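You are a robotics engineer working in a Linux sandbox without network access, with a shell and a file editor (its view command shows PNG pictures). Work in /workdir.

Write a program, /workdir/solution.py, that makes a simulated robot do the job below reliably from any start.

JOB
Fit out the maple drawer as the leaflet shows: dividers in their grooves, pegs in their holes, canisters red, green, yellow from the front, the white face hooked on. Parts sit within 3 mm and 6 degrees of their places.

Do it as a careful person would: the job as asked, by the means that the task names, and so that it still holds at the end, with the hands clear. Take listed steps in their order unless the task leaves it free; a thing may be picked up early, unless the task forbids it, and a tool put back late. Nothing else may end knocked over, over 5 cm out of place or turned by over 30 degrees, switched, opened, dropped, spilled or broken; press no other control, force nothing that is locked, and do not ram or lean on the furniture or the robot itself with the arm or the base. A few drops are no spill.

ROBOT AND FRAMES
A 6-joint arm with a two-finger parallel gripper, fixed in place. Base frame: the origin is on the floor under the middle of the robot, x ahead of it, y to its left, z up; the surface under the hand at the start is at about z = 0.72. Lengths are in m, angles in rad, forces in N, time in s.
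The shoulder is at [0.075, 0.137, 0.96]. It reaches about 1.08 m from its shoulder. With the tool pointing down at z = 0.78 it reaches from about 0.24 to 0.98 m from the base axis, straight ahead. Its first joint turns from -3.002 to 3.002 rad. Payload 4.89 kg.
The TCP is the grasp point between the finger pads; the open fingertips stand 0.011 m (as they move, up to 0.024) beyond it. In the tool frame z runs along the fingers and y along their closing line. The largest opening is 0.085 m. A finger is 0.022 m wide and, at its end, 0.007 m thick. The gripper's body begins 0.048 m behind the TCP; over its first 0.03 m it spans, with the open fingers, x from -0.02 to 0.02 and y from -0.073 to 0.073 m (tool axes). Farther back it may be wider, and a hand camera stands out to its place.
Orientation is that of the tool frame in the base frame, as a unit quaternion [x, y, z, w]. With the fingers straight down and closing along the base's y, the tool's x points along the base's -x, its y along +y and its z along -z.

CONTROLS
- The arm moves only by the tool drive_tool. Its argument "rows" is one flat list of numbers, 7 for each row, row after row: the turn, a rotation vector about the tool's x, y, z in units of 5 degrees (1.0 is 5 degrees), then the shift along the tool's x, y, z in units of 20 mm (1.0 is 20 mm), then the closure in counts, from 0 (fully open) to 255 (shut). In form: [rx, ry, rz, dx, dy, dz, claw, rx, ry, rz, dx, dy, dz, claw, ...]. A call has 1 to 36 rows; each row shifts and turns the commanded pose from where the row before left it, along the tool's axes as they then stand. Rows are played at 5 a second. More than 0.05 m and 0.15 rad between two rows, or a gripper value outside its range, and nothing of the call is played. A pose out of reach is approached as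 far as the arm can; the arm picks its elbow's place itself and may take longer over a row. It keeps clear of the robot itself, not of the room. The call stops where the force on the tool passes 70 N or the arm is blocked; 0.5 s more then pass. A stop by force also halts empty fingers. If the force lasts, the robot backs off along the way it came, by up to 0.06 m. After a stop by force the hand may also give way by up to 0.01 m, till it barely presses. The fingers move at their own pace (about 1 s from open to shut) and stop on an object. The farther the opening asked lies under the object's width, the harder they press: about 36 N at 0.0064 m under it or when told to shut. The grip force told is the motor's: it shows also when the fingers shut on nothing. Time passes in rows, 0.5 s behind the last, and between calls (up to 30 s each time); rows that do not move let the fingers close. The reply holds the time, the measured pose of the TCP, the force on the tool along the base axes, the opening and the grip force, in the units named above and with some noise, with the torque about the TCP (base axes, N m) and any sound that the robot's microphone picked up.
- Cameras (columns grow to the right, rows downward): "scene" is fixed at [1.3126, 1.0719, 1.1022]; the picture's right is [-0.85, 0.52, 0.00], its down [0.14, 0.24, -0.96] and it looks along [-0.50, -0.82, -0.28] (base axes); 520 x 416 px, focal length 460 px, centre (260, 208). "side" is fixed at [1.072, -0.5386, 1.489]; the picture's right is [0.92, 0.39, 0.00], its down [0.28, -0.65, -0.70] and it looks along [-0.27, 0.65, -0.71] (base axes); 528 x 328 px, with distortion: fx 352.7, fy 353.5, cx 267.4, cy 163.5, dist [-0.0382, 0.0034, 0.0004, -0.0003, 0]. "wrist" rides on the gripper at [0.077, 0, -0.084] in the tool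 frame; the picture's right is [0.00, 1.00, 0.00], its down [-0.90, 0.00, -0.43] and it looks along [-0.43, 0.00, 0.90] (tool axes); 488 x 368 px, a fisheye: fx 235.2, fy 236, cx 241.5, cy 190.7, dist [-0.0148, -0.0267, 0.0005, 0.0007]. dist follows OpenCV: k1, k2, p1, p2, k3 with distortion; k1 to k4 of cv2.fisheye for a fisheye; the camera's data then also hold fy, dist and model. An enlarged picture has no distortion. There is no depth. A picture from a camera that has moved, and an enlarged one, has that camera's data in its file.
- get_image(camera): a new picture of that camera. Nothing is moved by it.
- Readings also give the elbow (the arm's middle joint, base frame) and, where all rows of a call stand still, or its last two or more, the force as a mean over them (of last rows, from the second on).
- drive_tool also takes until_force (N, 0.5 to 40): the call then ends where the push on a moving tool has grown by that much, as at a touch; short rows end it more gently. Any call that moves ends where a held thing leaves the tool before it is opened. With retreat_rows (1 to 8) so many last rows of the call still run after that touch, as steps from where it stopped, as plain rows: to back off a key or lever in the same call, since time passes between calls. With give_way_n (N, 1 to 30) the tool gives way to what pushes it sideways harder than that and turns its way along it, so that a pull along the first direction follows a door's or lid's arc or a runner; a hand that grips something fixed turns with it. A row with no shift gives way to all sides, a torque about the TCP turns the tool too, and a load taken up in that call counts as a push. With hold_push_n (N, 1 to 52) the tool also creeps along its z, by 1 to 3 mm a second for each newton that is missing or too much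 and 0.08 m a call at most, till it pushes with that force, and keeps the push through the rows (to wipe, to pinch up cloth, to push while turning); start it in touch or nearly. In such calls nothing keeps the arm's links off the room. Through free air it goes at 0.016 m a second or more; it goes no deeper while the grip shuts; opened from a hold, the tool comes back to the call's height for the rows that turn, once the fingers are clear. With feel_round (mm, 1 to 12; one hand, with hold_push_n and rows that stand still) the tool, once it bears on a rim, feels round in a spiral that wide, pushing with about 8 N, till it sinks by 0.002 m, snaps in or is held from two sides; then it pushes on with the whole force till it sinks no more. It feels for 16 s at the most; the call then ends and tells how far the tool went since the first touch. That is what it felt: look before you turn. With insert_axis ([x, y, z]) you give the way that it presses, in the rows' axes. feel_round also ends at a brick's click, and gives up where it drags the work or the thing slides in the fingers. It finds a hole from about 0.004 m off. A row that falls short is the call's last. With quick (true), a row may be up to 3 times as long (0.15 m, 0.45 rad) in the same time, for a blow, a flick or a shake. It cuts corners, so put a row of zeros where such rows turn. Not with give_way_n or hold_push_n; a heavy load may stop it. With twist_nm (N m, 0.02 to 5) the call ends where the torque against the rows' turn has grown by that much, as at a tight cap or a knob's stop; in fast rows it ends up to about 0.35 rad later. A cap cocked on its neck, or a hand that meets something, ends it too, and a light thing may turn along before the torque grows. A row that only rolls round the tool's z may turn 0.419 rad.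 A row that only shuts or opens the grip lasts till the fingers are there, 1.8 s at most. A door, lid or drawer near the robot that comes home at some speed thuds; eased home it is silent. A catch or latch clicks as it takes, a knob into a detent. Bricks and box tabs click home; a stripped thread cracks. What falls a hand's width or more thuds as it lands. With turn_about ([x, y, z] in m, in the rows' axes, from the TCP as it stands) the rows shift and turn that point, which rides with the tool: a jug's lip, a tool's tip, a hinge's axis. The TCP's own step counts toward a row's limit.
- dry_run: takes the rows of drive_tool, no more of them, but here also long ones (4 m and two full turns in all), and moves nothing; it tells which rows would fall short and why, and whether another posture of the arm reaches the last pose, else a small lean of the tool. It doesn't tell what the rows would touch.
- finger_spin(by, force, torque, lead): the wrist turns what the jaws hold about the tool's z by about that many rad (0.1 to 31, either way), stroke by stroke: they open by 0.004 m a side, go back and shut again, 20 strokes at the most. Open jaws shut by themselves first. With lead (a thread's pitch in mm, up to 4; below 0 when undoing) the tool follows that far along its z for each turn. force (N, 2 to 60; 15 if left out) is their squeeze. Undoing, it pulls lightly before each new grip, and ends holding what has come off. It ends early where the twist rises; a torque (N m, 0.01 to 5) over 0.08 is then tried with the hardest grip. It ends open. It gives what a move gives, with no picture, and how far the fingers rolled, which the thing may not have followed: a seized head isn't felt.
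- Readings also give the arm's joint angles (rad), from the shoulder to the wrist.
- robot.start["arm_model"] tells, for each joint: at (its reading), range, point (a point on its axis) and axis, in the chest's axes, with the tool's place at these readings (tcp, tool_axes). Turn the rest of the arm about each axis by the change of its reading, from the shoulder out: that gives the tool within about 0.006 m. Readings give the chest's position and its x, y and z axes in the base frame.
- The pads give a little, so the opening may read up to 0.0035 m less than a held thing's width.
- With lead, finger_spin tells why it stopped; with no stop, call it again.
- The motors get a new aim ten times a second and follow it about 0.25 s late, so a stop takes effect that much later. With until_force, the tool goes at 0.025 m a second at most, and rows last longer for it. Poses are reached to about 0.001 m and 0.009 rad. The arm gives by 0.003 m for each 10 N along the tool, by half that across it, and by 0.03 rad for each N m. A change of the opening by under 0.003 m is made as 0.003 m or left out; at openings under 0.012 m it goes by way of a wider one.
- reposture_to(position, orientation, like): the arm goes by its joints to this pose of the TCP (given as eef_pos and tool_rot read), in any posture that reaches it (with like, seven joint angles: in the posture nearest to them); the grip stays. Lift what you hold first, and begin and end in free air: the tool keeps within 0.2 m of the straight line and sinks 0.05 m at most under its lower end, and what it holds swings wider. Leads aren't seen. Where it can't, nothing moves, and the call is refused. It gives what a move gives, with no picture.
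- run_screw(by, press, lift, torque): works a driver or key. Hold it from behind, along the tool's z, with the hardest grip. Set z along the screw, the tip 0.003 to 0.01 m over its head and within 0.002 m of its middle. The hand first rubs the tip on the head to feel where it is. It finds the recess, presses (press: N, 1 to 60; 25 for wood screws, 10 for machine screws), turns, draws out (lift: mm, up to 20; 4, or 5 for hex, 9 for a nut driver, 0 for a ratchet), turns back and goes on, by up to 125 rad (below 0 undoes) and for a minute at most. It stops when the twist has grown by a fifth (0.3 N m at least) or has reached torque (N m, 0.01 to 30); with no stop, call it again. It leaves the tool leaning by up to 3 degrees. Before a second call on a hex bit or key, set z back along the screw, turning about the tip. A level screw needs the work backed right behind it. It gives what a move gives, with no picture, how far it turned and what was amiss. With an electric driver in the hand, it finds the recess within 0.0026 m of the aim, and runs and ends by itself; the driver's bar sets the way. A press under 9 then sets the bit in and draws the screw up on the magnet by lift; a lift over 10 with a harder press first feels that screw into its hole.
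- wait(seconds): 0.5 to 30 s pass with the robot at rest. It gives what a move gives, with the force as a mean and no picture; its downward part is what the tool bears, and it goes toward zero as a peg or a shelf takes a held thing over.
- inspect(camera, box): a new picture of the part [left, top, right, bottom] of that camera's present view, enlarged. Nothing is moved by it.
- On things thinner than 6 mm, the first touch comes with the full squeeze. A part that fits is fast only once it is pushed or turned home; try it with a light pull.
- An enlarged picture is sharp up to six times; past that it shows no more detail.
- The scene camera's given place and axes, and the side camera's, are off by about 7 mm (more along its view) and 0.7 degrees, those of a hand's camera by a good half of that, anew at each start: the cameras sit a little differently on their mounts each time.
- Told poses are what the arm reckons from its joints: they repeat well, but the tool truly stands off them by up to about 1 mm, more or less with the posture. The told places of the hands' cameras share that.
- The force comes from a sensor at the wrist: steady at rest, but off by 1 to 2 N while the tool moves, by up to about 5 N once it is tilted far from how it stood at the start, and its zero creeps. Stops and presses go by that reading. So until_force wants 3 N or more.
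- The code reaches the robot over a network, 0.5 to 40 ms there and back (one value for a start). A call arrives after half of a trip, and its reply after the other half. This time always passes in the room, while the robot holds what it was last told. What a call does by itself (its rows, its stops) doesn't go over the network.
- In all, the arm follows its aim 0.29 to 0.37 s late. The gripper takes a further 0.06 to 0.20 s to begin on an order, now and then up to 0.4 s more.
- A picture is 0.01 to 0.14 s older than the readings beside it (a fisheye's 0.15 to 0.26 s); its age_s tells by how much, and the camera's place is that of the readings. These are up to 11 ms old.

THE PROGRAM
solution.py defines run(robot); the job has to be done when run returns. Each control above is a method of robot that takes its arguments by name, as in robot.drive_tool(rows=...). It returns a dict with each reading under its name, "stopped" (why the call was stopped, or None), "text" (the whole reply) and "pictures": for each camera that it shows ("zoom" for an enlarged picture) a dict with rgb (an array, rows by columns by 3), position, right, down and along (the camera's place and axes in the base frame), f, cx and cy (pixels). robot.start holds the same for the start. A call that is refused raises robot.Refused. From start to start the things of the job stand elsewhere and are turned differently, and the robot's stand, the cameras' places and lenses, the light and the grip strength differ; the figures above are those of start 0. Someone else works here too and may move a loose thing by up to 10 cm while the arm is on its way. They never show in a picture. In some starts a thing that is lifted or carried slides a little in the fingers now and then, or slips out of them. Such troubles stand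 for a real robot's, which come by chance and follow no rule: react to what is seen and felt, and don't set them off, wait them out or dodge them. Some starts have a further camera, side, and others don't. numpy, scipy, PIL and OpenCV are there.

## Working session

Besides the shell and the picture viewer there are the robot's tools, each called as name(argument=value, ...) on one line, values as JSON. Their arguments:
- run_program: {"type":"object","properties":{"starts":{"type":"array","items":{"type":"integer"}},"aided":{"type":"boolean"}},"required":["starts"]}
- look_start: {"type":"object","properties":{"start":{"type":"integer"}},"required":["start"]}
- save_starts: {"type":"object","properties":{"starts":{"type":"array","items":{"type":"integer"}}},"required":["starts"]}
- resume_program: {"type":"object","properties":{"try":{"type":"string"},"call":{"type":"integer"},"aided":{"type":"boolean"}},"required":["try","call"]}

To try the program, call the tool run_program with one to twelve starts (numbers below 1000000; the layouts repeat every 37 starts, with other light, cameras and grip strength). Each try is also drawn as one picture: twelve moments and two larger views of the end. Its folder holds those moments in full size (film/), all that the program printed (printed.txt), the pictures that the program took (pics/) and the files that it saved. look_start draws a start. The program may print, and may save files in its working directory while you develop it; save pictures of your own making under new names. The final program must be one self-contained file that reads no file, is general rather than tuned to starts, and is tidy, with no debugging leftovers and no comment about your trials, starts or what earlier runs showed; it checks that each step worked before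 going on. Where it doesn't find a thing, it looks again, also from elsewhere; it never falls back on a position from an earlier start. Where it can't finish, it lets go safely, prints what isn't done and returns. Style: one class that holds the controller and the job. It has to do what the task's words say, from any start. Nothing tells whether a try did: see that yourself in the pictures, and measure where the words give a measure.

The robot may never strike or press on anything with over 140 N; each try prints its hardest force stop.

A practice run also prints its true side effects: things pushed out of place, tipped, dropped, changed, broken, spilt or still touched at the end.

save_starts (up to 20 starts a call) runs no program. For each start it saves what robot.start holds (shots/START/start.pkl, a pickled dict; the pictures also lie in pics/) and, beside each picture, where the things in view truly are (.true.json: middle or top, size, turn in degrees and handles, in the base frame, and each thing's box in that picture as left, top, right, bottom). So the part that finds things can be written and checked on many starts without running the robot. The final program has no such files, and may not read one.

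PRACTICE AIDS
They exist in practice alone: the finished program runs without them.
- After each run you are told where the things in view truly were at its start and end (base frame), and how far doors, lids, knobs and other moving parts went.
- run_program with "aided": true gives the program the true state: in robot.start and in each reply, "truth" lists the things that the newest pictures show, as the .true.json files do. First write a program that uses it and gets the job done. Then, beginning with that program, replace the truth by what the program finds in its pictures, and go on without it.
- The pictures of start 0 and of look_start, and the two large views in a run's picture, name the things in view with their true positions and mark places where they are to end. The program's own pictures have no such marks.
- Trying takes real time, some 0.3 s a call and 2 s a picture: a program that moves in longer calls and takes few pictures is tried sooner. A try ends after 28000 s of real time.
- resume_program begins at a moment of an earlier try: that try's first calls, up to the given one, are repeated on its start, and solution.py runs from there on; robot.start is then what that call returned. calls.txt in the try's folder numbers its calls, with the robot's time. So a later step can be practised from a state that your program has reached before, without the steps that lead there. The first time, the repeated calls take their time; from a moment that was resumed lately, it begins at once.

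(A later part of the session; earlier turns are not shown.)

```bash
cd /workdir; sed -n 1,480p src/b_class.py
```

```text
class DrawerFitter:
    """The robot's controller and the job."""

    LEAFLET_BOXES = ((((-2, -210, 0), (3, 210, 303)), frame(94, 0, 0, pitch=-30.4)),
                     (((-96, -170, 0), (60, 170, 4)), frame()),
                     (((-96, -115, 0), (-20, 115, 170)), frame()))
    DRAWER_BOXES = (((-112, -162, 0), (-100, 162, RIM)), ((100, -162, 0), (112, 162, RIM)),
                    ((-112, -162, 0), (112, -150, RIM)), ((-112, 150, 0), (112, 162, RIM)),
                    ((-100, -150, 0), (100, 42, FLOOR)), ((-100, 42, 0), (100, 150, BOARD)))
    HOLDER_BOXES = {"divider": (((-52, -96, 0), (52, 96, 6)), ((-52, -96, 0), (-39, 96, 20)), ((39, -96, 0), (52, 96, 20))),
                    "peg": (((-40, -78, 0), (40, 78, 16)),),
                    "face": (((-120, -30, -6), (120, 36, 20)),)}
    TABLE_BOX = ((-2000, -2000, -100), (2000, 2000, 0))

    def __init__(self, robot):
        self.robot = robot
        start = robot.start
        self.read(start)
        self.claw = 0.0
        chest = rigid(1000 * np.array(start["chest position"]), np.array(start["chest axes"]).T)
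        arm = start["arm_model"]
        self.base = carried(chest, 1000 * np.array(arm["point"][0]))
        self.fisheye = start["pictures"]["wrist"]
        tool = rigid(self.tool[:3, 3], chest[:3, :3] @ np.array(arm["tool_axes"]).T)
        self.mount = inv(tool) @ self.camera_pose(self.fisheye)
        self.aim, self.readings = tool, 1
        self.lens, self.clarity = np.eye(4), 0.58
        self.drawer = self.leaflet = self.leaflet_home = None
        self.drawer_model, self.leaflet_model = drawer_shape(), leaflet_shape()
        self.holders = {}
        self.held = self.grasp = self.rest = None
        self.skews, self.ground = [], []
        self.random, self.setbacks = np.random.default_rng(0), 0
        self.list_parts()

    def list_parts(self):
        """The parts in the leaflet's order.

        A part's place is its pose in the drawer, its slot the one in its holder,
        and its ledge one in which it can stand on the drawer's rim. Its twins are
        the turns that leave it the same, and its trail the poses it was last known in.
        """
        def part(name, kind, model, size, place, slot=None, ledge=None):
            body = ((-size[0] / 2, -size[1] / 2, 0), (size[0] / 2, size[1] / 2, size[2]))
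            twins = [frame(yaw=yaw) for yaw in range(0, 360, {"peg": 30, "face": 360}.get(kind, 180))]
            if not len(model.telltales):
                twins += [twin @ frame(z=size[2], roll=180) for twin in twins]
            return SimpleNamespace(name=name, kind=kind, model=model, size=size, body=body, twins=twins, place=place,
                                   slot=slot, ledge=ledge, lift=20 if kind == "canister" else 35,
                                   pose=None, trail=[], done=False)

        def divider(name, model, place, slot):
            length = np.ptp(model.cloud[:, 0])
            ledge = frame(0, -156, RIM) if length > 200 else frame(-106, -85, RIM, 90)
            return part(name, "divider", model, (length, 8, 45), place, frame(0, 80 - 40 * slot, 6), ledge)

        notched = divider_shape(207, [(x, 45) for x in SHORT_GROOVES])
        plain, short, peg = divider_shape(207, []), divider_shape(122, [(0, 0)]), peg_shape()
        self.dividers = [
            divider("long notched divider", notched, frame(0, LONG_GROOVES[0], FLOOR), 1),
            divider("first plain divider", plain, frame(0, LONG_GROOVES[1], FLOOR), 0),
            divider("second plain divider", plain, frame(0, LONG_GROOVES[2], FLOOR), 2),
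            divider("back short divider", short, frame(SHORT_GROOVES[0], -92.45, FLOOR, 90), 3),
            divider("front short divider", short, frame(SHORT_GROOVES[1], -92.45, FLOOR, 90), 4)]
        slots = [frame(x, y, 5.2) for x, y in product((-24, 24), (55, 0, -55))]
        self.pegs = [part(f"peg {number}", "peg", peg, (16, 16, 66), frame(x, y, BOARD - 11), slot)
                     for number, ((x, y), slot) in enumerate(zip(HOLES[::-1], slots), 1)]
        self.canisters = [part(f"{colour} canister", "canister", canister_shape(colour), (64, 52, 68),
                               frame(x, sum(LONG_GROOVES[1:]) / 2, FLOOR))
                          for colour, x in CANISTER_PLACES.items()]
        self.face = part("white face", "face", face_shape(), (340, 18, 90), frame(121.3, 0, 2.5, -90),
                         ledge=frame(34, 0, RIM, -90))
        self.parts = self.dividers + self.pegs + self.canisters + [self.face]

    # ---------------------------------------------------------------- moving

    def read(self, reply):
        self.tool = rigid(1000 * np.array(reply["eef_pos"]), Rotation.from_quat(reply["tool_rot"]).as_matrix())
        self.force = np.array(reply.get("mean force", reply["contact_force"]))
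        self.torque = np.array(reply["torque"])
        self.opening = 1000 * reply["gripper_width"]
        self.stopped = reply["stopped"]

    def play(self, rows, **options):
        """Plays rows. Tells whether they ran to their end, and raises if the held thing is gone."""
        for first in range(0, len(rows), 36):
            flat = [float(value) for row in rows[first:first + 36] for value in row]
            try:
                self.read(self.robot.drive_tool(rows=flat, **options))
            except self.robot.Refused as refusal:
                self.stopped = f"refused: {refusal}"
            if self.stopped:
                self.aim, self.readings = self.tool, 0
            if self.held and ("left the tool" in (self.stopped or "") or self.opening < 4):
                part = self.held
                part.trail.append(self.pose_of(part))
                self.held = part.pose = None
                raise RuntimeError(f"the {part.name} slipped out of the fingers")
            if self.stopped:
                return False
        return True

    def drive(self, poses, pace=42.0, still=0, **options):
        """Moves through the poses in straight lines, by at most pace mm a row."""
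        rows = []
        for pose in poses:
            distance, angle = apart(self.aim, pose)
            for step in between(self.aim, pose, max(1, int(np.ceil(max(distance / pace, angle / 7.5))))):
                change, self.aim = inv(self.aim) @ step, step
                turn = Rotation.from_matrix(change[:3, :3]).as_rotvec(degrees=True)
                rows.append([*turn / 5, *change[:3, 3] / 20, self.claw])
        return self.play(rows + [[0] * 6 + [self.claw]] * still, **options)

    def glide(self, poses, pace=42.0):
        """Moves to a pose in free air, where the readings tell what pose the arm is aiming at."""
        if not self.drive(poses, pace, still=2):
            raise RuntimeError(f"the arm was stopped on its way ({self.stopped})")
        distance, angle = apart(self.aim, self.tool)
        self.readings = 1 if distance > 2 or angle > 1 else min(self.readings + 1, 5)
        self.aim = between(self.aim, self.tool, self.readings)[0]

    def press(self, force, rows, *poses):
        """Pushes along the fingers with that force: on the way through the poses, and then for so many rows."""
        if self.drive(poses, pace=2.5, still=rows, hold_push_n=force):
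            self.aim = self.aim @ frame(z=(inv(self.aim) @ self.tool)[2, 3] + 0.45 * force)

    def aim_fingers(self, opening):
        self.claw = float(np.clip((85.3 - opening) / 0.335, 0, 255))

    def aimed_opening(self):
        return max(85.3 - 0.335 * self.claw, 0.0)

    def set_fingers(self, opening):
        self.aim_fingers(opening)
        self.play([[0] * 6 + [self.claw]])

    def things(self, but=None):
        """What is known to stand on the table besides the leaflet, as (box, pose)."""
        return self.loose_things(but) + self.fixtures()

    def loose_things(self, but):
        return [(part.body, part.pose) for part in self.parts
                if part.pose is not None and part is not self.held and part is not but]

    def fixtures(self):
        found = [(box, pose) for kind, pose in self.holders.items() for box in self.HOLDER_BOXES[kind]]
        return found + [(box, self.drawer) for box in self.DRAWER_BOXES if self.drawer is not None]

    def obstacles(self, but=None):
        return self.things(but) + self.leaflet_obstacles() + [(self.TABLE_BOX, frame(z=TABLE))]

    def leaflet_obstacles(self):
        if self.leaflet is None:
            return []
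        return [(box, self.leaflet @ pose) for box, pose in self.LEAFLET_BOXES]

    def load(self):
        return moved_beads(inv(self.grasp), box_beads(self.held.body))

    def sag(self):
        """How far the held part may have sunk by sliding or turning in the fingers."""
        return 22 + 2.2 * abs(self.grasp[0, 3]) * (self.held.kind == "divider")

    def hand(self):
        """The hand and what it holds, as spheres in the tool frame."""
        if self.held:
            return np.r_[hand_beads(self.opening + 4), self.load()]
        return np.r_[hand_beads(self.aimed_opening()), hand_beads(self.opening)]

    def room(self, tool, hand, obstacles, slack=0):
        """How much room the hand and the arm have at a pose, in mm; far below zero out of reach."""
        arm = arm_beads(self.base, tool, slack)
        if arm is None:
            return -1000.0
        low = arm[arm[:, 2] - arm[:, 3] < TABLE + 140] + (0, 0, 0, 12)
        return min(gap(arm, self.leaflet_obstacles()) - 8, gap(np.r_[moved_beads(tool, hand), low], obstacles))

    def bearing(self, pose):
        return float(np.degrees(np.arctan2(*(pose[:3, 3] - self.base)[1::-1])))

    def drawn_in(self, pose, distance):
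        """The pose, moved toward the robot."""
        inward = self.base[:2] - pose[:2, 3]
        return shifted(pose, *distance * inward / np.linalg.norm(inward))

    def within_reach(self, pose):
        """The pose, drawn toward the robot as far as the arm needs it."""
        for distance in range(0, 400, 10):
            arm = arm_beads(self.base, self.drawn_in(pose, distance))
            if arm is not None and gap(arm, self.leaflet_obstacles()) > 25:
                return self.drawn_in(pose, distance)
        return pose

    def clear_check(self, start, goal):
        """A test of whether poses lead on from each other with room to spare, or as much as start and goal have.

        With sag, there must also be room for the held thing to sink that far in the fingers.
        """
        hand, obstacles, load = self.hand(), self.obstacles(), self.held and self.load()
        slack = 1 + sum(arm_beads(self.base, start, less) is None for less in range(6))
        room = partial(self.room, hand=hand, obstacles=obstacles, slack=slack)
        needed = max(min(11.0, room(start), room(goal)) - 1, -5.0)
        at_first = min(needed, room(start) - 1)

        def is_clear(poses, sag=0):
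            for one, other in zip(poses, poses[1:]):
                distance, angle = apart(one, other)
                for step in [one] + between(one, other, int(max(distance / 12, angle / 4)) + 1):
                    under_way = sag and min(np.hypot(*(step - end)[:2, 3]) for end in (start, goal)) > 15
                    if under_way and gap(moved_beads(shifted(step, z=-sag), load), obstacles) < 0:
                        return False
                    if room(step) < (at_first if np.linalg.norm((step - start)[:3, 3]) < 25 else needed):
                        return False
            return True

        return is_clear

    def route(self, start, goal):
        """Poses that lead from start to goal, clear of everything; None if none are found."""
        def raised(pose, height):
            return self.within_reach(shifted(pose, z=max(height - pose[2, 3], 0)))

        def options():
            yield [goal]
            lowest = min(start[2, 3], goal[2, 3])
            for height in lowest + np.array([25, 45, 60, 70, 80, 90, 100, 115, 145, 190, 280]):
                first, last = raised(start, height), raised(goal, height)
                yield from ([first, goal], [last, goal], [first, last, goal])

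        if arm_beads(self.base, goal, slack=1) is None:
            return None
        is_clear, sags = self.clear_check(start, goal), (self.sag(), 0) if self.held else (0,)
        path = next((poses for sag in sags for poses in options() if is_clear([start] + poses, sag)), None)
        return path or self.detour(start, goal, is_clear)

    def detour(self, start, goal, is_clear):
        """A way round that is found by growing paths from both ends, in steps drawn at random."""
        trees, random = ([[start]], [[goal]]), self.random
        for count in range(700):
            grown, other = trees[count % 2], trees[1 - count % 2]
            path = grown[int(len(grown) * np.sqrt(random.random()))]
            via = shifted(path[-1], *random.normal((0, 0, 0.8), 0.6) * random.uniform(10, 70))
            upright = frame(*via[:3, 3], yaw=self.bearing(via) + random.uniform(-110, 110)) @ DOWN
            via = between(via, upright, random.integers(1, 7))[0] @ frame(yaw=random.normal(0, 15))
            if via[2, 3] > TABLE + 520 or not is_clear([via, path[-1]]):
                continue
            grown.append(path + [via])
            nearest = min(other, key=lambda poses: np.dot(apart(poses[-1], via), (1, 3)))
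            if is_clear([via, nearest[-1]]):
                poses = (grown[-1] + nearest[::-1])[::1 - 2 * (count % 2)]
                return self.shortened(poses, is_clear)[1:]
        return None

    def shortened(self, poses, is_clear):
        """The path without the poses that it doesn't need."""
        if len(poses) < 3:
            return poses
        onward = next((k for k in range(len(poses) - 1, 1, -1) if is_clear([poses[0], poses[k]])), 1)
        return poses[:1] + self.shortened(poses[onward:], is_clear)

    def rise(self, height, pace=42.0):
        """Goes up by that much where there is room, drawing in a little if the arm needs it."""
        is_clear = self.clear_check(self.aim, self.aim)
        poses = (self.drawn_in(shifted(self.aim, z=height * share), height * share * inward)
                 for share in (1, 0.5) for inward in (0, 0.25, 0.5, 1))
        self.glide([next((pose for pose in poses if is_clear([self.aim, pose])), self.aim)], pace)

    def travel(self, goal, by_way_of=()):
        shutting = not self.held and self.opening > self.aimed_opening() + 5
        if shutting and self.room(goal, self.hand(), self.obstacles()) < 11:
            self.set_fingers(self.aimed_opening())
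        stops = [self.aim, *by_way_of, goal]
        legs = [self.route(one, other) for one, other in zip(stops, stops[1:])]
        path = sum(legs, []) if all(legs) else self.route(self.aim, goal)
        if path is None:
            raise RuntimeError("there is no clear way for the arm")
        self.glide(path)

    # --------------------------------------------------------------- looking

    @staticmethod
    def camera_pose(picture):
        axes = np.column_stack([picture["right"], picture["down"], picture["along"]])
        return rigid(1000 * np.array(picture["position"]), axes)

    def look(self, points):
        """An enlarged picture from the wrist that takes in these points."""
        eye = self.fisheye
        centre, size = np.array([eye["cx"], eye["cy"]]), np.array(eye["rgb"].shape[1::-1])
        angles = np.linspace(1e-6, 1.4, 300)
        radii = eye["f"] * angles * (1 + eye["dist"][0] * angles ** 2 + eye["dist"][1] * angles ** 4)

        def bent(flat, source, target):
            length = np.linalg.norm(flat, axis=1, keepdims=True) + 1e-9
            return flat / length * np.interp(length, source, target)

        seen = carried(inv(self.tool @ self.mount @ self.lens), points)
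        flat = np.clip(seen[:, :2] / np.maximum(seen[:, 2:], 10), -1.5, 1.5)
        low, high = flat.min(0), flat.max(0)
        wanted = bent(np.array(corners((low, high))), np.tan(angles), radii) + centre
        first, last = np.sort(wanted, 0)[1:3]
        for margin in range(0, 200, 3):
            box = np.array([np.clip(first - margin, 0, size - 24), np.clip(last + margin, 24, size)]).round()
            shown = bent(np.array(corners(box)) - centre, radii, np.tan(angles))
            middle, half = (shown.min(0) + shown.max(0)) / 2, np.ptp(shown, axis=0).max() / 2
            if (box[1] - box[0] >= 24).all() and (middle - half <= low).all() and (middle + half >= high).all():
                break
        picture = self.robot.inspect(camera="wrist", box=[int(side) for side in box.ravel()])["pictures"]["zoom"]
        told = self.camera_pose(picture)
        self.tool = told @ inv(self.mount)
        return SimpleNamespace(
            image=cv2.GaussianBlur(picture["rgb"].astype(np.float32), (0, 0), 0.6), focal=picture["f"],
            centre=np.array([picture["cx"], picture["cy"]]) - 0.5, told=told, camera=told @ self.lens,
            tool=self.tool, opening=self.opening + (5 if self.held and self.held.kind != "peg" else 0))

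    def look_round(self, pose, x, y, z):
        """A picture of a box that stands on this pose."""
        return self.look(carried(pose, corners(((-x, -y, 0), (x, y, z)))))

    def look_at(self, part, pose, margin):
        return self.look(carried(pose, corners(np.add(part.body, [[-margin], [margin]]))))

    def viewpoint(self, target, distance, yaw, tilt):
        """The tool's pose that has the camera at that distance from a point, and the fingers out of the way."""
        eye = self.mount[:3, 3] + distance * np.array([-np.sin(0.22), 0, np.cos(0.22)])
        turned = frame(yaw=yaw, pitch=-tilt) @ DOWN
        return shifted(turned, *(np.asarray(target) - carried(turned, eye)))

    def view_from(self, target, distance, yaw=0.0, tilt=0.0):
        if not self.held:
            self.aim_fingers(85)
        self.travel(self.within_reach(self.viewpoint(target, distance, yaw, tilt)))

    def views_round(self, target, distance, look):
        """The pictures that look takes from the left of a point, from above it, from before it and from its right."""
        self.aim_fingers(85)
        hand, obstacles = self.hand(), self.obstacles()
        pivot, views = frame(*target, yaw=self.bearing(frame(*target))), []
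        for yaw, tilt in ((65, 14), (-10, -16), (-10, 14), (-85, 14)):
            poses = (pivot @ frame(pitch=-lean) @ self.viewpoint((0, 0, 0), distance + back, yaw, tilt)
                     for back in (0, 50, 120) for lean in (0, -6, 6, -12, 12, -18, 18, 24, 30))
            paths = (self.route(self.aim, pose) for pose in poses if self.room(pose, hand, obstacles) > 25)
            path = next(filter(None, islice(paths, 4)), None)
            if path:
                self.glide(path)
                views.append(look())
        if len(views) < 2:
            raise RuntimeError("the camera can't be brought there")
        return views

    def blockers(self, seen):
        """What may hide parts of the thing that is looked at."""
        found = []
        for part in self.parts:
            if part is not seen and (part.done or part is self.held or part is self.face and part.pose is not None):
                boxes = [part.body, *part.model.boxes]
                found.append((np.array(boxes) + [[-1.5], [1.5]], self.pose_of(part)))
        return found if seen is None else found + [(self.drawer_model.boxes, self.drawer)]

    def pose_of(self, part):
        return self.tool @ inv(self.grasp) if part is self.held else part.pose

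    # ------------------------------------------------------------- the survey

    def survey(self):
        """Finds the drawer and the leaflet, and with the drawer, how the camera sits on the wrist."""
        self.drive([shifted(self.aim, z=max(0, TABLE + 460 - self.aim[2, 3]))])
        for x, y in ((640, 150), (640, -150), (560, 400), (480, 100)):
            self.travel(frame(x, y, TABLE + 540, pitch=12) @ DOWN)
            below = frame(x + 110, y, TABLE)
            view = self.look_round(below, 300, 330, 0)
            score, pose = scan(view, self.drawer_model, below, 240, 180)[0]
            found = fit([view], self.drawer_model, pose, (10, 10, 10, 0.5, 0.5, 2), reaches=(6, 4, 2, 1))
            if found.quality > 0.65:
                break
        else:
            raise RuntimeError("the drawer was not found")
        self.drawer = frame(*pose[:2, 3], TABLE, heading(found.pose))
        views = [self.look_round(self.drawer, 130, 180, RIM)]
        self.leaflet = self.drawer @ frame(-330, -10)
        overview = self.look_at_leaflet()
        self.find_leaflet(overview)
        middle, ahead = carried(self.drawer, (0, 0, RIM)), heading(self.drawer)
        for distance, yaw, tilt in ((250, 80, -6), (230, 0, -14), (250, -80, -6)):
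            self.view_from(middle, distance, ahead + yaw, tilt)
            views.append(self.look_round(self.drawer, 116, 166, RIM))
        self.calibrate(views)
        overview.camera = overview.told @ self.lens
        if not self.find_leaflet(overview):
            self.search_leaflet()
        self.ground += [carried(self.leaflet, (-60, 0, 0)), *carried(self.drawer, corners(self.DRAWER_BOXES[1]))]
        for part in (self.face, self.pegs[0], self.dividers[0]):
            self.locate(part)
        self.leaflet_home = self.leaflet

    def calibrate(self, views):
        marks, seen = np.array(corners(((-100, -150, BOARD), (100, 150, RIM)))), []
        for view in views:
            pose = scan(view, self.drawer_model, self.drawer, 25, 3, count=1)[0][1]
            found = fit([view], self.drawer_model, pose, (8, 8, 8, 1, 1, 1), reaches=(8, 5, 3, 1.5, 0.7))
            if found.quality > 0.6:
                seen.append((view, carried(inv(view.camera) @ found.pose, marks)))
        if len(seen) < 3:
            raise RuntimeError("the drawer was not seen clearly")

        def misses(values):
            drawer = carried(self.drawer @ frame(*values[:2], yaw=values[2]), marks)
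            errors = [carried(view.told @ twist(values[3:]), points) - drawer for view, points in seen]
            return np.r_[np.ravel(errors), values[3:] / np.repeat([4, 0.007], 3)]

        values = least_squares(misses, np.zeros(9), x_scale=[1] * 6 + [0.002] * 3).x
        for view in views:
            view.camera = view.told @ twist(values[3:])
        found = fit([view for view, _ in seen], self.drawer_model, self.drawer @ frame(*values[:2], yaw=values[2]),
                    (3, 3, 0.3, 0.03, 0.03, 0.5), reaches=(2, 1, 0.5, 0.5), lens_spread=(2, 2, 2, 0.2, 0.2, 0.2))
        if found.quality < 0.6:
            raise RuntimeError("the views of the drawer don't agree")
        self.drawer, self.lens = found.pose, twist(values[3:]) @ found.lens

    def track_drawer(self):
        """Notes where the drawer shows from here: it is loose, and gives way to a push."""
        view = self.look(carried(self.tool, corners(((0, -115, 60), (150, 115, 60)))))
        found = fit([view], self.drawer_model, self.drawer, (2, 2, 0, 0, 0, 0.4), reaches=(3, 1.5, 0.7, 0.5),
                    blockers=self.blockers(None))
        if found.quality < self.clarity:
            before = self.drawer
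            self.search_drawer()
            if apart(before, self.drawer)[0] < 2:
                self.clarity = found.quality - 0.08
            raise RuntimeError("the drawer had to be looked for again")
        self.note_drawer(found.pose)

    def search_drawer(self):
        def judge(view, found):
            fits = [fit([view], self.drawer_model, pose, (5, 5, 0, 0, 0, 2), reaches=(4, 2, 1, 0.5),
                        blockers=self.blockers(None)) for _, pose in found]
            best = max(fits, key=lambda item: item.quality)
            return best.pose if best.quality > 0.55 else None

        self.rise(60)
        pose = self.search(self.drawer_model, self.drawer, 130, 45, judge)
        if pose is None:
            raise RuntimeError("the drawer was not found")
        self.note_drawer(pose)

    def note_drawer(self, pose):
        for part in self.parts:
            if part.done:
                part.pose = pose @ inv(self.drawer) @ part.pose
        self.drawer = pose

    def look_at_leaflet(self):
        outline = corners(((-150, -320, 0), (130, 320, 0))) + corners(((-110, -320, 265), (0, 320, 265)))
        return self.look(carried(self.leaflet, outline))

    def find_leaflet(self, view):
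        """Tells whether the leaflet shows clearly in this picture, and notes its likeliest pose."""
        options, spread = [], (10, 10, 0.3, 0.05, 0.05, 3)
        for _, pose in scan(view, self.leaflet_model, self.leaflet, 150, 25):
            pose = fit([view], self.leaflet_model, pose, spread, reaches=(8, 4)).pose
            pose = slide([view], self.leaflet_model, pose, 1, 90)
            options.append(fit([view], self.leaflet_model, pose, spread, reaches=(8, 4, 2)))
        best = max(options, key=lambda found: found.quality)
        if best.quality > 0.25:
            self.leaflet = levelled(best.pose)
        return best.quality > 0.5

    def search_leaflet(self):
        self.aim_fingers(85)
        for x, y in ((220, 0), (270, 70), (240, -70)):
            self.travel(self.within_reach(self.leaflet @ frame(x, y, 520, pitch=20) @ DOWN))
            if self.find_leaflet(self.look_at_leaflet()):
                return
        raise RuntimeError("the leaflet was not found")

    # ------------------------------------------------------ finding the parts

    def search(self, model, around, reach, turns, judge):
```

```bash
cd /workdir; sed -n 480,890p src/b_class.py
```

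```text
    def search(self, model, around, reach, turns, judge):
        """Looks for a thing near a pose, from one place after another, till judge accepts a find."""
        for distance, yaw, x, y in ((330, 0, 0, 0), (280, 50, 30, 60), (280, -50, -30, -60), (420, 0, -80, 0)):
            self.view_from(carried(around, (x, y, 60)), distance, self.bearing(around) + yaw)
            view = self.look_round(around, reach + 60, reach + 60, 0)
            found = judge(view, scan(view, model, around, reach, turns))
            if found is not None:
                return found
        return None

    def find_in_holder(self, part):
        """Finds the rack or the block by the parts that still stand in it."""
        parts = [other for other in self.parts if other.kind == part.kind and other.slot is not None]
        box = (x0, y0, _), (x1, y1, top) = self.HOLDER_BOXES[part.kind][0]
        edges = rectangle(x0, x1, y0, y1, top) if part.kind == "peg" else []
        model = joined([(other.model, other.slot) for other in parts], *edges)
        around = self.holders.get(part.kind, self.drawer @ frame(40 if part.kind == "divider" else -150, -350))
        pose = self.search(model, around, 130, 90, lambda _, found: found[0][1] if found[0][0] > 0.25 else None)
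        if pose is None:
            raise RuntimeError(f"the {part.name} was not found")
        self.holders[part.kind] = pose
        self.ground += list(carried(pose, corners(box)))
        for other in parts:
            other.pose = pose @ other.slot

    def measure(self, view, part, pose):
        """Fits a part that stands or lies about at that pose."""
        blockers, pivot = self.blockers(part), frame(*carried(pose, middle_of(part.model)))
        spread = (5, 5, 0.2, 0.05, 0.05, 0 if part.kind == "peg" and abs(pose[2, 2]) > 0.99 else 4)
        if part.kind in ("divider", "face"):
            pose = fit([view], part.model, pose, spread, (3, 1.5), blockers, pivot).pose
            pose = slide([view], part.model, pose, 0, 20, blockers)
        return fit([view], part.model, pose, spread, (3, 2, 1, 0.5), blockers, pivot)

    def find_loose(self, part):
        """Finds a canister or the face, and notes where the others of them stand."""
        def best_in(view, thing, found):
            if found[0][0] < 0.2:
                return None
            fits = [(score, self.measure(view, thing, pose)) for score, pose in found]
            score, best = max(fits, key=lambda item: item[0] * item[1].quality)
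            if best.quality < 0.45:
                return None
            return max((best.pose, best.pose @ frame(yaw=180)),
                       key=lambda pose: telltales_shown([view], thing.model, pose, self.blockers(thing)))

        def stand(thing):
            return shifted(around, z=6 if thing is self.face else 0)

        def judge(view, found):
            for other in self.canisters + [self.face]:
                if other is not part and not other.done:
                    pose = best_in(view, other, scan(view, other.model, stand(other), 230, 90))
                    if pose is not None:
                        self.note(other, pose)
            if found[0][0] < 0.2:
                return None
            near = self.look_round(found[0][1], part.size[0] / 2 + 25, part.size[1] / 2 + 35, part.size[2])
            return best_in(near, part, scan(near, part.model, found[0][1], 25, 90))

        around = self.drawer @ frame(-40, 330)
        pose = self.search(part.model, stand(part), 230, 90, judge)
        if pose is None:
            raise RuntimeError(f"the {part.name} was not found")
        self.note(part, pose)

    def note(self, part, pose):
        part.pose = levelled(pose)
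        self.ground.append(pose[:3, 3])
        if part is self.face:
            self.holders["face"] = part.pose

    def surroundings(self, part, wide=False):
        """What lies round a part that has strayed: plain surfaces, and things that may have its colour."""
        low, high = self.known_table()
        table = self.TABLE_BOX if wide else ((*low, -100), (*high, 0))
        plain, others = self.fixtures() + [(table, frame(z=TABLE))], self.loose_things(part) + self.leaflet_obstacles()
        if part is self.face:
            # It can cover its rest, and would then be taken for that.
            rest = self.HOLDER_BOXES["face"][0]
            return [solid for solid in plain if solid[0] is not rest], others + [(rest, self.holders["face"])]
        return plain, others

    def find_strayed(self, part):
        """Finds a part that fell, moved or didn't go in, however it lies."""
        self.rise(max(TABLE + 170 - self.aim[2, 3], 0))
        last, before = part.trail[-1][:2, 3], part.trail[-2:][0][:2, 3]
        back = (before - last) * min(1, 60 / (np.linalg.norm(before - last) + 1))
        seen = []
        for wide, middle in product((False, True), (last + back, before, self.drawer[:2, 3], part.trail[0][:2, 3])):
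            if all(wide != other or np.linalg.norm(middle - place) > 90 for other, place in seen):
                seen.append((wide, middle))
                reach, around = 240 if wide else 170, frame(*middle, TABLE)
                views = self.views_round((*middle, TABLE + 30), reach + 130, lambda: self.look_round(around, reach, reach, 70))
                guesses = part.trail[-2:] + [self.drawer @ part.place]
                found = hunt(views, part.model, middle, reach + 30, *self.surroundings(part, wide), guesses)
                if found[0][0] > 0.02 and self.study(part, found[0][1]):
                    return
        raise RuntimeError(f"the {part.name} was not found")

    def study(self, part, pose):
        """Looks from close by at what may be a part. Tells whether it is, and notes how it lies."""
        middle, (plain, others) = carried(pose, middle_of(part.model)), self.surroundings(part, wide=True)
        part.pose = pose
        try:
            views = self.views_round(middle, 170 + 0.4 * max(part.size), lambda: self.look_at(part, pose, 35))
        finally:
            part.pose = None
        score, pose = hunt(views, part.model, middle, 30, plain, others, [pose])[0]
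        found = right_way_up(views, part.model, pose, as_blockers(plain + others))
        if score < 0.03 or found.quality < 0.4:
            return False
        sought, pose = part, found.pose
        if part in self.dividers[:3]:
            part, pose = self.tell_apart(part, views, pose, as_blockers(plain + others))
        if part.kind == "peg":
            pose = pose @ frame(yaw=np.degrees(np.arctan2(pose[2, 1], pose[2, 0])))
        if part is not sought:
            part.trail += [pose, pose]
        part.pose, part.slot = pose, None
        part.done = self.is_in_place(part)
        return part is sought

    def tell_apart(self, sought, views, pose, blockers):
        """Which of the long dividers it is that was found at a pose, and how that one lies."""
        notched = self.dividers[0]
        shown, notches_up = max(((telltales_shown(views, notched.model, flipped, blockers), flipped)
                                 for flipped in (pose, pose @ frame(z=45, roll=180))), key=lambda item: item[0])
        if sought is notched and shown < 0.25:
            return min(self.dividers[1:3], key=lambda other: other.pose is not None), pose
        if not notched.done and shown > 0.35:
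            return notched, notches_up
        return sought, pose

    def is_in_place(self, part):
        offsets = [inv(self.drawer @ part.place) @ part.pose @ twin for twin in part.twins]
        return any(np.linalg.norm(offset[:3, 3]) < 2 and offset[2, 2] > 0.998
                   and (part.kind == "peg" or abs(heading(offset)) < 4) for offset in offsets)

    def lose(self, part):
        """Forgets where a part is, keeping that as a clue."""
        part.trail.append(part.pose)
        part.pose = None

    def locate(self, part):
        if not self.has_strayed(part):
            try:
                return self.find_loose(part) if part.slot is None else self.find_in_holder(part)
            except RuntimeError:
                if not part.trail:
                    raise
        return self.find_strayed(part)

    # ------------------------------------------------------- taking them up

    @staticmethod
    def has_strayed(part):
        return len(part.trail) > 1

    def grips(self, part, pose):
        """Ways to hold a part for putting it in."""
        def tilted(x, z, tilt):
            return grip_at(x - 12 * np.sin(np.radians(tilt)), z, tilt)

        length, width, top = part.size
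        if part.kind == "peg":
            return [hold(2 * rise, grip_at(0, top - 3 + rise), opening) for rise in (0, 7, 13) for opening in (32, 24)]
        if part.kind == "canister":
            return [hold(abs(tilt), tilted(0, top + 0.5 + abs(tilt) / 5, tilt), 72)
                    for tilt in (0, 10, -10, 20, -20, 30, -30)]
        if part is self.face:
            offsets, found = (0,), [hold(tilt, tilted(0, top + tilt / 5, tilt), 40) for tilt in (0, 5, 10)]
        else:
            offsets = (-22,) if length < 200 else (0, -14) if len(part.model.telltales) else (0, -15, -30)
            found = [hold(tilt + (2 * rise - x) / 8, tilted(x, top - 4 + rise + tilt / 4, tilt), 20)
                     for x, tilt, rise in product(offsets, (0, 5, 10, 15), (0, 5, 10, 14, 17))]
        if self.has_strayed(part):
            # A board that lies or leans is taken askew by its top edge, and turns into line as the fingers shut.
            for x, tilt, lean, below in product(offsets, (0, 10), (10, 20, 28, 35), (8, 18, 28.5, 37, 45)):
                found += [hold(30 + (lean / 13) ** 2 - x / 8 + abs(below - 28.5) / 4 + tilt,
                               tilted(x, top + 7.5, tilt), width + 8 + 2 * below * np.sin(np.radians(lean)),
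                               frame(z=top - below, roll=roll) @ frame(z=below - top)) for roll in (lean, -lean)]
        return found

    def pinches(self, part, pose):
        """Ways to get hold of a canister that stands too far off to be gripped for putting it in."""
        away = self.bearing(pose) - heading(pose)
        return [hold(abs(askew) + inset + turn / 9 + 2 * rise,
                     grip_at(-inset, part.size[2] - 9 + rise, tilt, side) @ frame(yaw=turn), 85, frame(yaw=askew))
                for side, askew in product((0, 90), range(-24, 25, 6))
                if np.cos(np.radians(side + askew - away)) > 0.5
                for tilt, inset, turn, rise in product((15, 25, 35, 39, 43, 47, 51, 56), (0, 8, 15), (0, 180), (0, 6))]

    def holds(self, part, pose, rest):
        """Any ways to get hold of a part, however it lies, in which it can be left at rest."""
        middle, half = middle_of(part.model), np.ptp(part.model.cloud, axis=0) / 2
        core, least = half - (1 if part.ledge is not None else 5), 20 if part.kind == "peg" else 32
        around = [(box, inv(pose) @ where) for box, where in self.obstacles(but=part)
                  if clearances(carried(pose, [middle]), [(box, where)])[0] < 130 + half.max()]
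        around.append((self.TABLE_BOX, inv(rest)))
        own = [(box, frame()) for box in (part.body, *part.model.boxes)]
        yaws = (0, 10, 20) if part.kind == "peg" else (0, 90, 180, 270)
        sides = [frame(*middle, yaw=yaw) for yaw in yaws] + [frame(*middle, roll=roll) for roll in (90, -90)]
        pitches = [frame(pitch=pitch) for pitch in range(0, 360, 15)]
        for side in sides:
            width = 16 if part.kind == "peg" and side[2, 2] > 0.5 else 2 * half @ abs(side[:3, 1])
            turns = [turn for turn in side @ pitches if max(slant(pose @ turn), slant(rest @ turn)) < 68]
            if width > 70 or not turns:
                continue
            tip = fingertip(width)
            pads = np.array(lattice((-10, 10, 21), (0, 0, 1), (tip - 36, tip, 37)))
            deepest = [turn @ frame(share * across, 0, min(deep + 4, 20) - tip)
                       for turn in turns for across, _, deep in [half @ abs(turn[:3, :3])]
                       for share in (0, 0.2, -0.2, 0.45, -0.45, 0.7, -0.7)]
            for spare in (14, 7):
                wide = hand_beads(width + spare)
                for grasp in backed_off(deepest, [(np.r_[wide, hand_beads(width)], around), (wide, own)]):
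                    touch = carried(grasp, pads) - middle
                    touch = touch[(abs(touch) <= core).all(1)]
                    if len(touch) >= least:
                        steep = max(slant(pose @ grasp), slant(rest @ grasp))
                        cost = steep / 4 + 1200 / len(touch) + np.linalg.norm(touch.mean(0)) / 4 - spare / 2
                        yield hold(cost, grasp, width + spare)

    def choose(self, part, grips, rest=None):
        """The cheapest of the grips that leaves room where the part is taken, and at its place or at a rest."""
        options, obstacles, body, best = [], self.obstacles(but=part), box_beads(part.body), None
        for pose in (part.pose @ twin for twin in part.twins):
            for option in grips(part, pose):
                tool = pose @ option.grip
                roll = abs((heading(tool @ DOWN) - self.bearing(tool) + 190) % 360 - 180)
                whim = 6 * self.random.random() * max(self.setbacks - 1, 0)
                option.cost += slant(tool) / 3 + (roll / 55) ** 3 + whim
                option.pose, option.rest = pose, rest
                options += [option] * (slant(tool) < 72)
        sunk, loose, refusals = min(gap(moved_beads(part.pose, body), obstacles), 0) - 2, self.loose_things(part), []
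        for option in sorted(options, key=lambda option: option.cost):
            if best and option.cost > best.cost:
                break
            hand, tool = hand_beads(option.opening), option.pose @ option.grip
            poses = [tool, shifted(tool, z=16), *between(tool, hover_over(tool), 3)]
            shutting = np.linspace(option.opening, self.width_of(part, option.grasp), 5)[1:]
            if (any(self.room(pose, hand, obstacles) < 2 for pose in poses)
                    or any(gap(moved_beads(tool, hand_beads(round(width))), loose) < -1 for width in shutting)
                    or gap(moved_beads(shifted(tool, z=part.lift) @ inv(option.grasp), body), obstacles) < sunk):
                continue
            option.cost += max(0, 35 - gap(arm_beads(self.base, tool), self.leaflet_obstacles())) / 2
            if best and option.cost >= best.cost or sum(apart(option.grasp, one)[1] < 5 for one in refusals) > 1:
                continue
            if rest is None:
                best = option if self.placing(part, option.grasp) else best
            elif next(self.spots(part, option.pose, option.grasp, rest), None) is None:
                refusals.append(option.grasp)
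            else:
                best = option
        return best

    def way_to_take(self, part):
        """A grip by which a part can be put in, or else left where it is handier; None if there is none."""
        ways, standing = [(self.grips, None)], part.kind == "canister" and part.pose[2, 2] > 0.99
        if standing:
            ways.append((self.pinches, frame()))
        if self.has_strayed(part) or not standing:
            ways += [(partial(self.holds, rest=rest), rest) for rest in self.rests(part)]
        return next(filter(None, (self.choose(part, *way) for way in ways)), None)

    def is_hidden(self, part):
        """Whether most of a part lies behind other things, seen from where the camera is."""
        eye, points = (self.tool @ self.mount)[:3, 3], carried(part.pose, box_beads(part.body)[:, :3])
        behind = [hidden(carried(inv(where), eye), carried(inv(where), points), np.array([box], float))
                  for box, where in self.things(but=part)]
        return np.any(behind, axis=0).mean() > 0.8

    def check_place(self, part):
        """Looks at a part from close by. Tells how far off it was thought to be, or None if it isn't there."""
        before, upright = part.pose, part.pose[2, 2] > 0.99
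        if self.is_hidden(part):
            return 0.0
        if upright:
            view = self.look_round(before, part.size[0] / 2 + 14, part.size[1] / 2 + 14, part.size[2])
            guesses = [scan(view, part.model, before, 12, 0 if part.kind == "peg" else 6, count=1)[0][1], before]
        else:
            view, guesses = self.look_at(part, before, 14), [before]
        found = max((self.measure(view, part, pose) for pose in guesses), key=lambda item: item.quality)
        if found.quality < (0.3 if self.has_strayed(part) else 0.5):
            self.lose(part)
            return None
        part.pose = found.pose
        distance, angle = apart(before, part.pose)
        return max(distance, 1.5 * angle)

    def take(self, part, choice):
        """Looks at a part from just above it and takes it, if it is where it was thought to be."""
        part.pose = choice.pose
        self.aim_fingers(choice.opening)
        self.travel(hover_over(part.pose @ choice.grip))
        offset = self.check_place(part)
        if offset is None or offset > 6:
            return
        skew = frame(y=-np.median(self.skews or [0]))
        tool = part.pose @ choice.grip @ skew
        above = hover_over(tool)
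        self.drive([above] + between(above, tool, 3)[:1])
        reached = self.drive([tool], pace=5, until_force=5)
        if not reached and apart(self.tool, tool)[0] < 3:
            reached = self.drive([self.aim @ frame(z=-1.5)], still=2)
        x, _, z = (inv(tool) @ self.tool)[:3, 3]
        width, widest = (self.width_of(part, grip) for grip in (choice.grasp, choice.grip))
        if reached:
            self.set_fingers(0)
        if not reached or not width - 3.5 < self.opening < widest + 4:
            self.set_fingers(choice.opening)
            self.drive([above])
            self.lose(part)
            raise RuntimeError(f"the fingers did not shut on the {part.name}")
        self.held, self.grasp, self.rest = part, choice.grasp @ skew @ frame(x, 0, z), choice.rest
        part.trail.append(part.pose)
        part.slot = None
        reachable = arm_beads(self.base, shifted(self.aim, z=part.lift)) is not None
        self.glide([shifted(self.aim, z=part.lift if reachable else 16)], pace=22)
        if self.opening > width + 3:
            self.grasp = choice.grip @ inv(choice.grasp) @ self.grasp

    @staticmethod
    def width_of(part, grasp):
        """How wide a part is between the fingers."""
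        across = abs(grasp[:3, 1])
        return 16.0 if part.kind == "peg" and across[2] < 0.5 else float(across @ part.size)

    def release_width(self, part, grasp):
        return min(self.width_of(part, grasp) + (33 if part.kind == "canister" else 16), 85)

    # ------------------------------------- what lies badly or is out of reach

    def rests(self, part):
        """Poses over the table that bring a part nearer to standing upright, the best first."""
        def lying(**turn):
            pose = frame(**turn) @ frame(z=-part.size[2] / 2)
            solid = [point for box in (part.body, *part.model.boxes) for point in corners(box)]
            return shifted(pose, z=-carried(pose, solid)[:, 2].min())

        if part.pose[2, 2] > 0.95:
            return [frame()]
        if part is self.face:
            return [frame(), lying(roll=130)]
        if part.kind == "divider":
            # One that lies flat can be taken by its top edge only where that juts out, as on the drawer's rim.
            return [frame(), shifted(lying(roll=90), z=RIM), lying(roll=90), lying(roll=130)]
        return [frame(), lying(pitch=90), lying(roll=90)]

    def known_table(self):
        """Two corners of the table top as far as things have been seen to stand on it."""
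        return np.min(self.ground, 0)[:2] - 30, np.max(self.ground, 0)[:2] + 30

    def table_spots(self, part, here, grasp, rest):
        """Poses on the bare table. Those that are near, take little turning and have room round them come first."""
        low, high = self.known_table()
        cells = np.stack(np.meshgrid(*map(np.arange, low, high - (50, 0), (5, 5)), [TABLE + 3], indexing="ij"), -1)
        waiting = [(np.add(other.body, [[-45], [45]]), other.pose) for other in self.parts
                   if other is not part and not other.done and other.pose is not None and self.has_strayed(other)]
        space = clearances(cells.reshape(-1, 3), self.things(but=part) + self.leaflet_obstacles() + waiting)
        space, centres = np.pad(space.reshape(cells.shape[:2]), 1), cells[::4, ::4].reshape(-1, 3)[:, :2]
        radii = np.hypot(*(centres - self.base[:2]).T)
        centres = centres[(radii > 430) & (radii < 885)]
        swings = np.degrees(np.arctan2(*(centres - self.base[:2]).T[::-1])) - self.bearing(here)
        outline = lattice(*((low, high, int((high - low) / 25) + 2) for low, high in zip(*part.body)))
        options, unturned = [], heading(here @ grasp) - heading(rest @ grasp)
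        for turn in range(-180, 180, 20):
            points = centres[:, None] + carried(frame(yaw=unturned + turn) @ rest, outline)[:, :2]
            rows, columns = np.clip(((points - low) / 5).round().astype(int) + 1, 0, np.subtract(space.shape, 1)).T
            room = space[rows, columns].min(0)
            costs = np.hypot(*(centres - here[:2, 3]).T) + 1.5 * abs(turn - swings / 2) + 4 * np.maximum(60 - room, 0)
            options += [(cost, *centre, unturned + turn) for cost, centre in zip(costs[room > 22], centres[room > 22])]
        options.sort()
        for index in np.unique((np.linspace(0, 1, 200, endpoint=False) ** 3 * len(options)).astype(int))[:len(options)]:
            _, x, y, yaw = options[index]
            yield frame(x, y, TABLE, yaw) @ rest

    def spots(self, part, here, grasp, rest):
        """Poses in which a part that is held so can be left at rest and taken again, the best first."""
        if rest[2, 3] > RIM and part.kind == "divider":
            found = [self.drawer @ frame(yaw=yaw) @ frame(x, -156) @ rest for yaw in (0, 180) for x in (0, -30, 30)]
        else:
            found = self.table_spots(part, here, grasp, rest)
        obstacles, hand = self.obstacles(but=part), hand_beads(self.release_width(part, grasp))
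        lean = twist(np.r_[0, 0, part.size[2], 0.6 * np.cross((0, 0, 1), rest[2, :3])])
        for spot in found:
            again = [shifted(spot @ lean @ grip_at(0, 0, yaw=yaw), z=15) for yaw in (0, 180)]
            tools = spot @ grasp, hover_over(spot @ grasp), shifted(spot @ grasp, z=70)
            if (all(self.room(tool, hand, obstacles) > 1 for tool in tools)
                    and (rest[2, 2] < -0.5 or any(self.room(tool, hand_beads(85), obstacles) > 4 for tool in again))):
                yield spot

    def set_down(self, part, rest):
        """Leaves the held part at rest, or else back where it was taken, or else on what is right under it."""
        here = self.pose_of(part)
        for spot in [*islice(self.spots(part, here, self.grasp, rest), 12), part.pose]:
            path = self.route(self.aim, shifted(spot @ self.grasp, z=min(self.sag(), 70)))
            if path:
                self.glide(path)
                break
        else:
            spot = shifted(here, z=TABLE - carried(here, corners(part.body))[:, 2].min())
        self.drive([shifted(spot @ self.grasp, z=-3)], pace=3, until_force=4)
        pose = spot if path else self.pose_of(part)
        self.let_go(part, pose, hover_over(self.aim), self.release_width(part, self.grasp))
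        if not path or abs(spot[2, :3]).max() < 0.99:
            self.lose(part)

    def would_help(self, part, *changes):
        """Whether there would be a way to take a part with these (part, pose) changes."""
```

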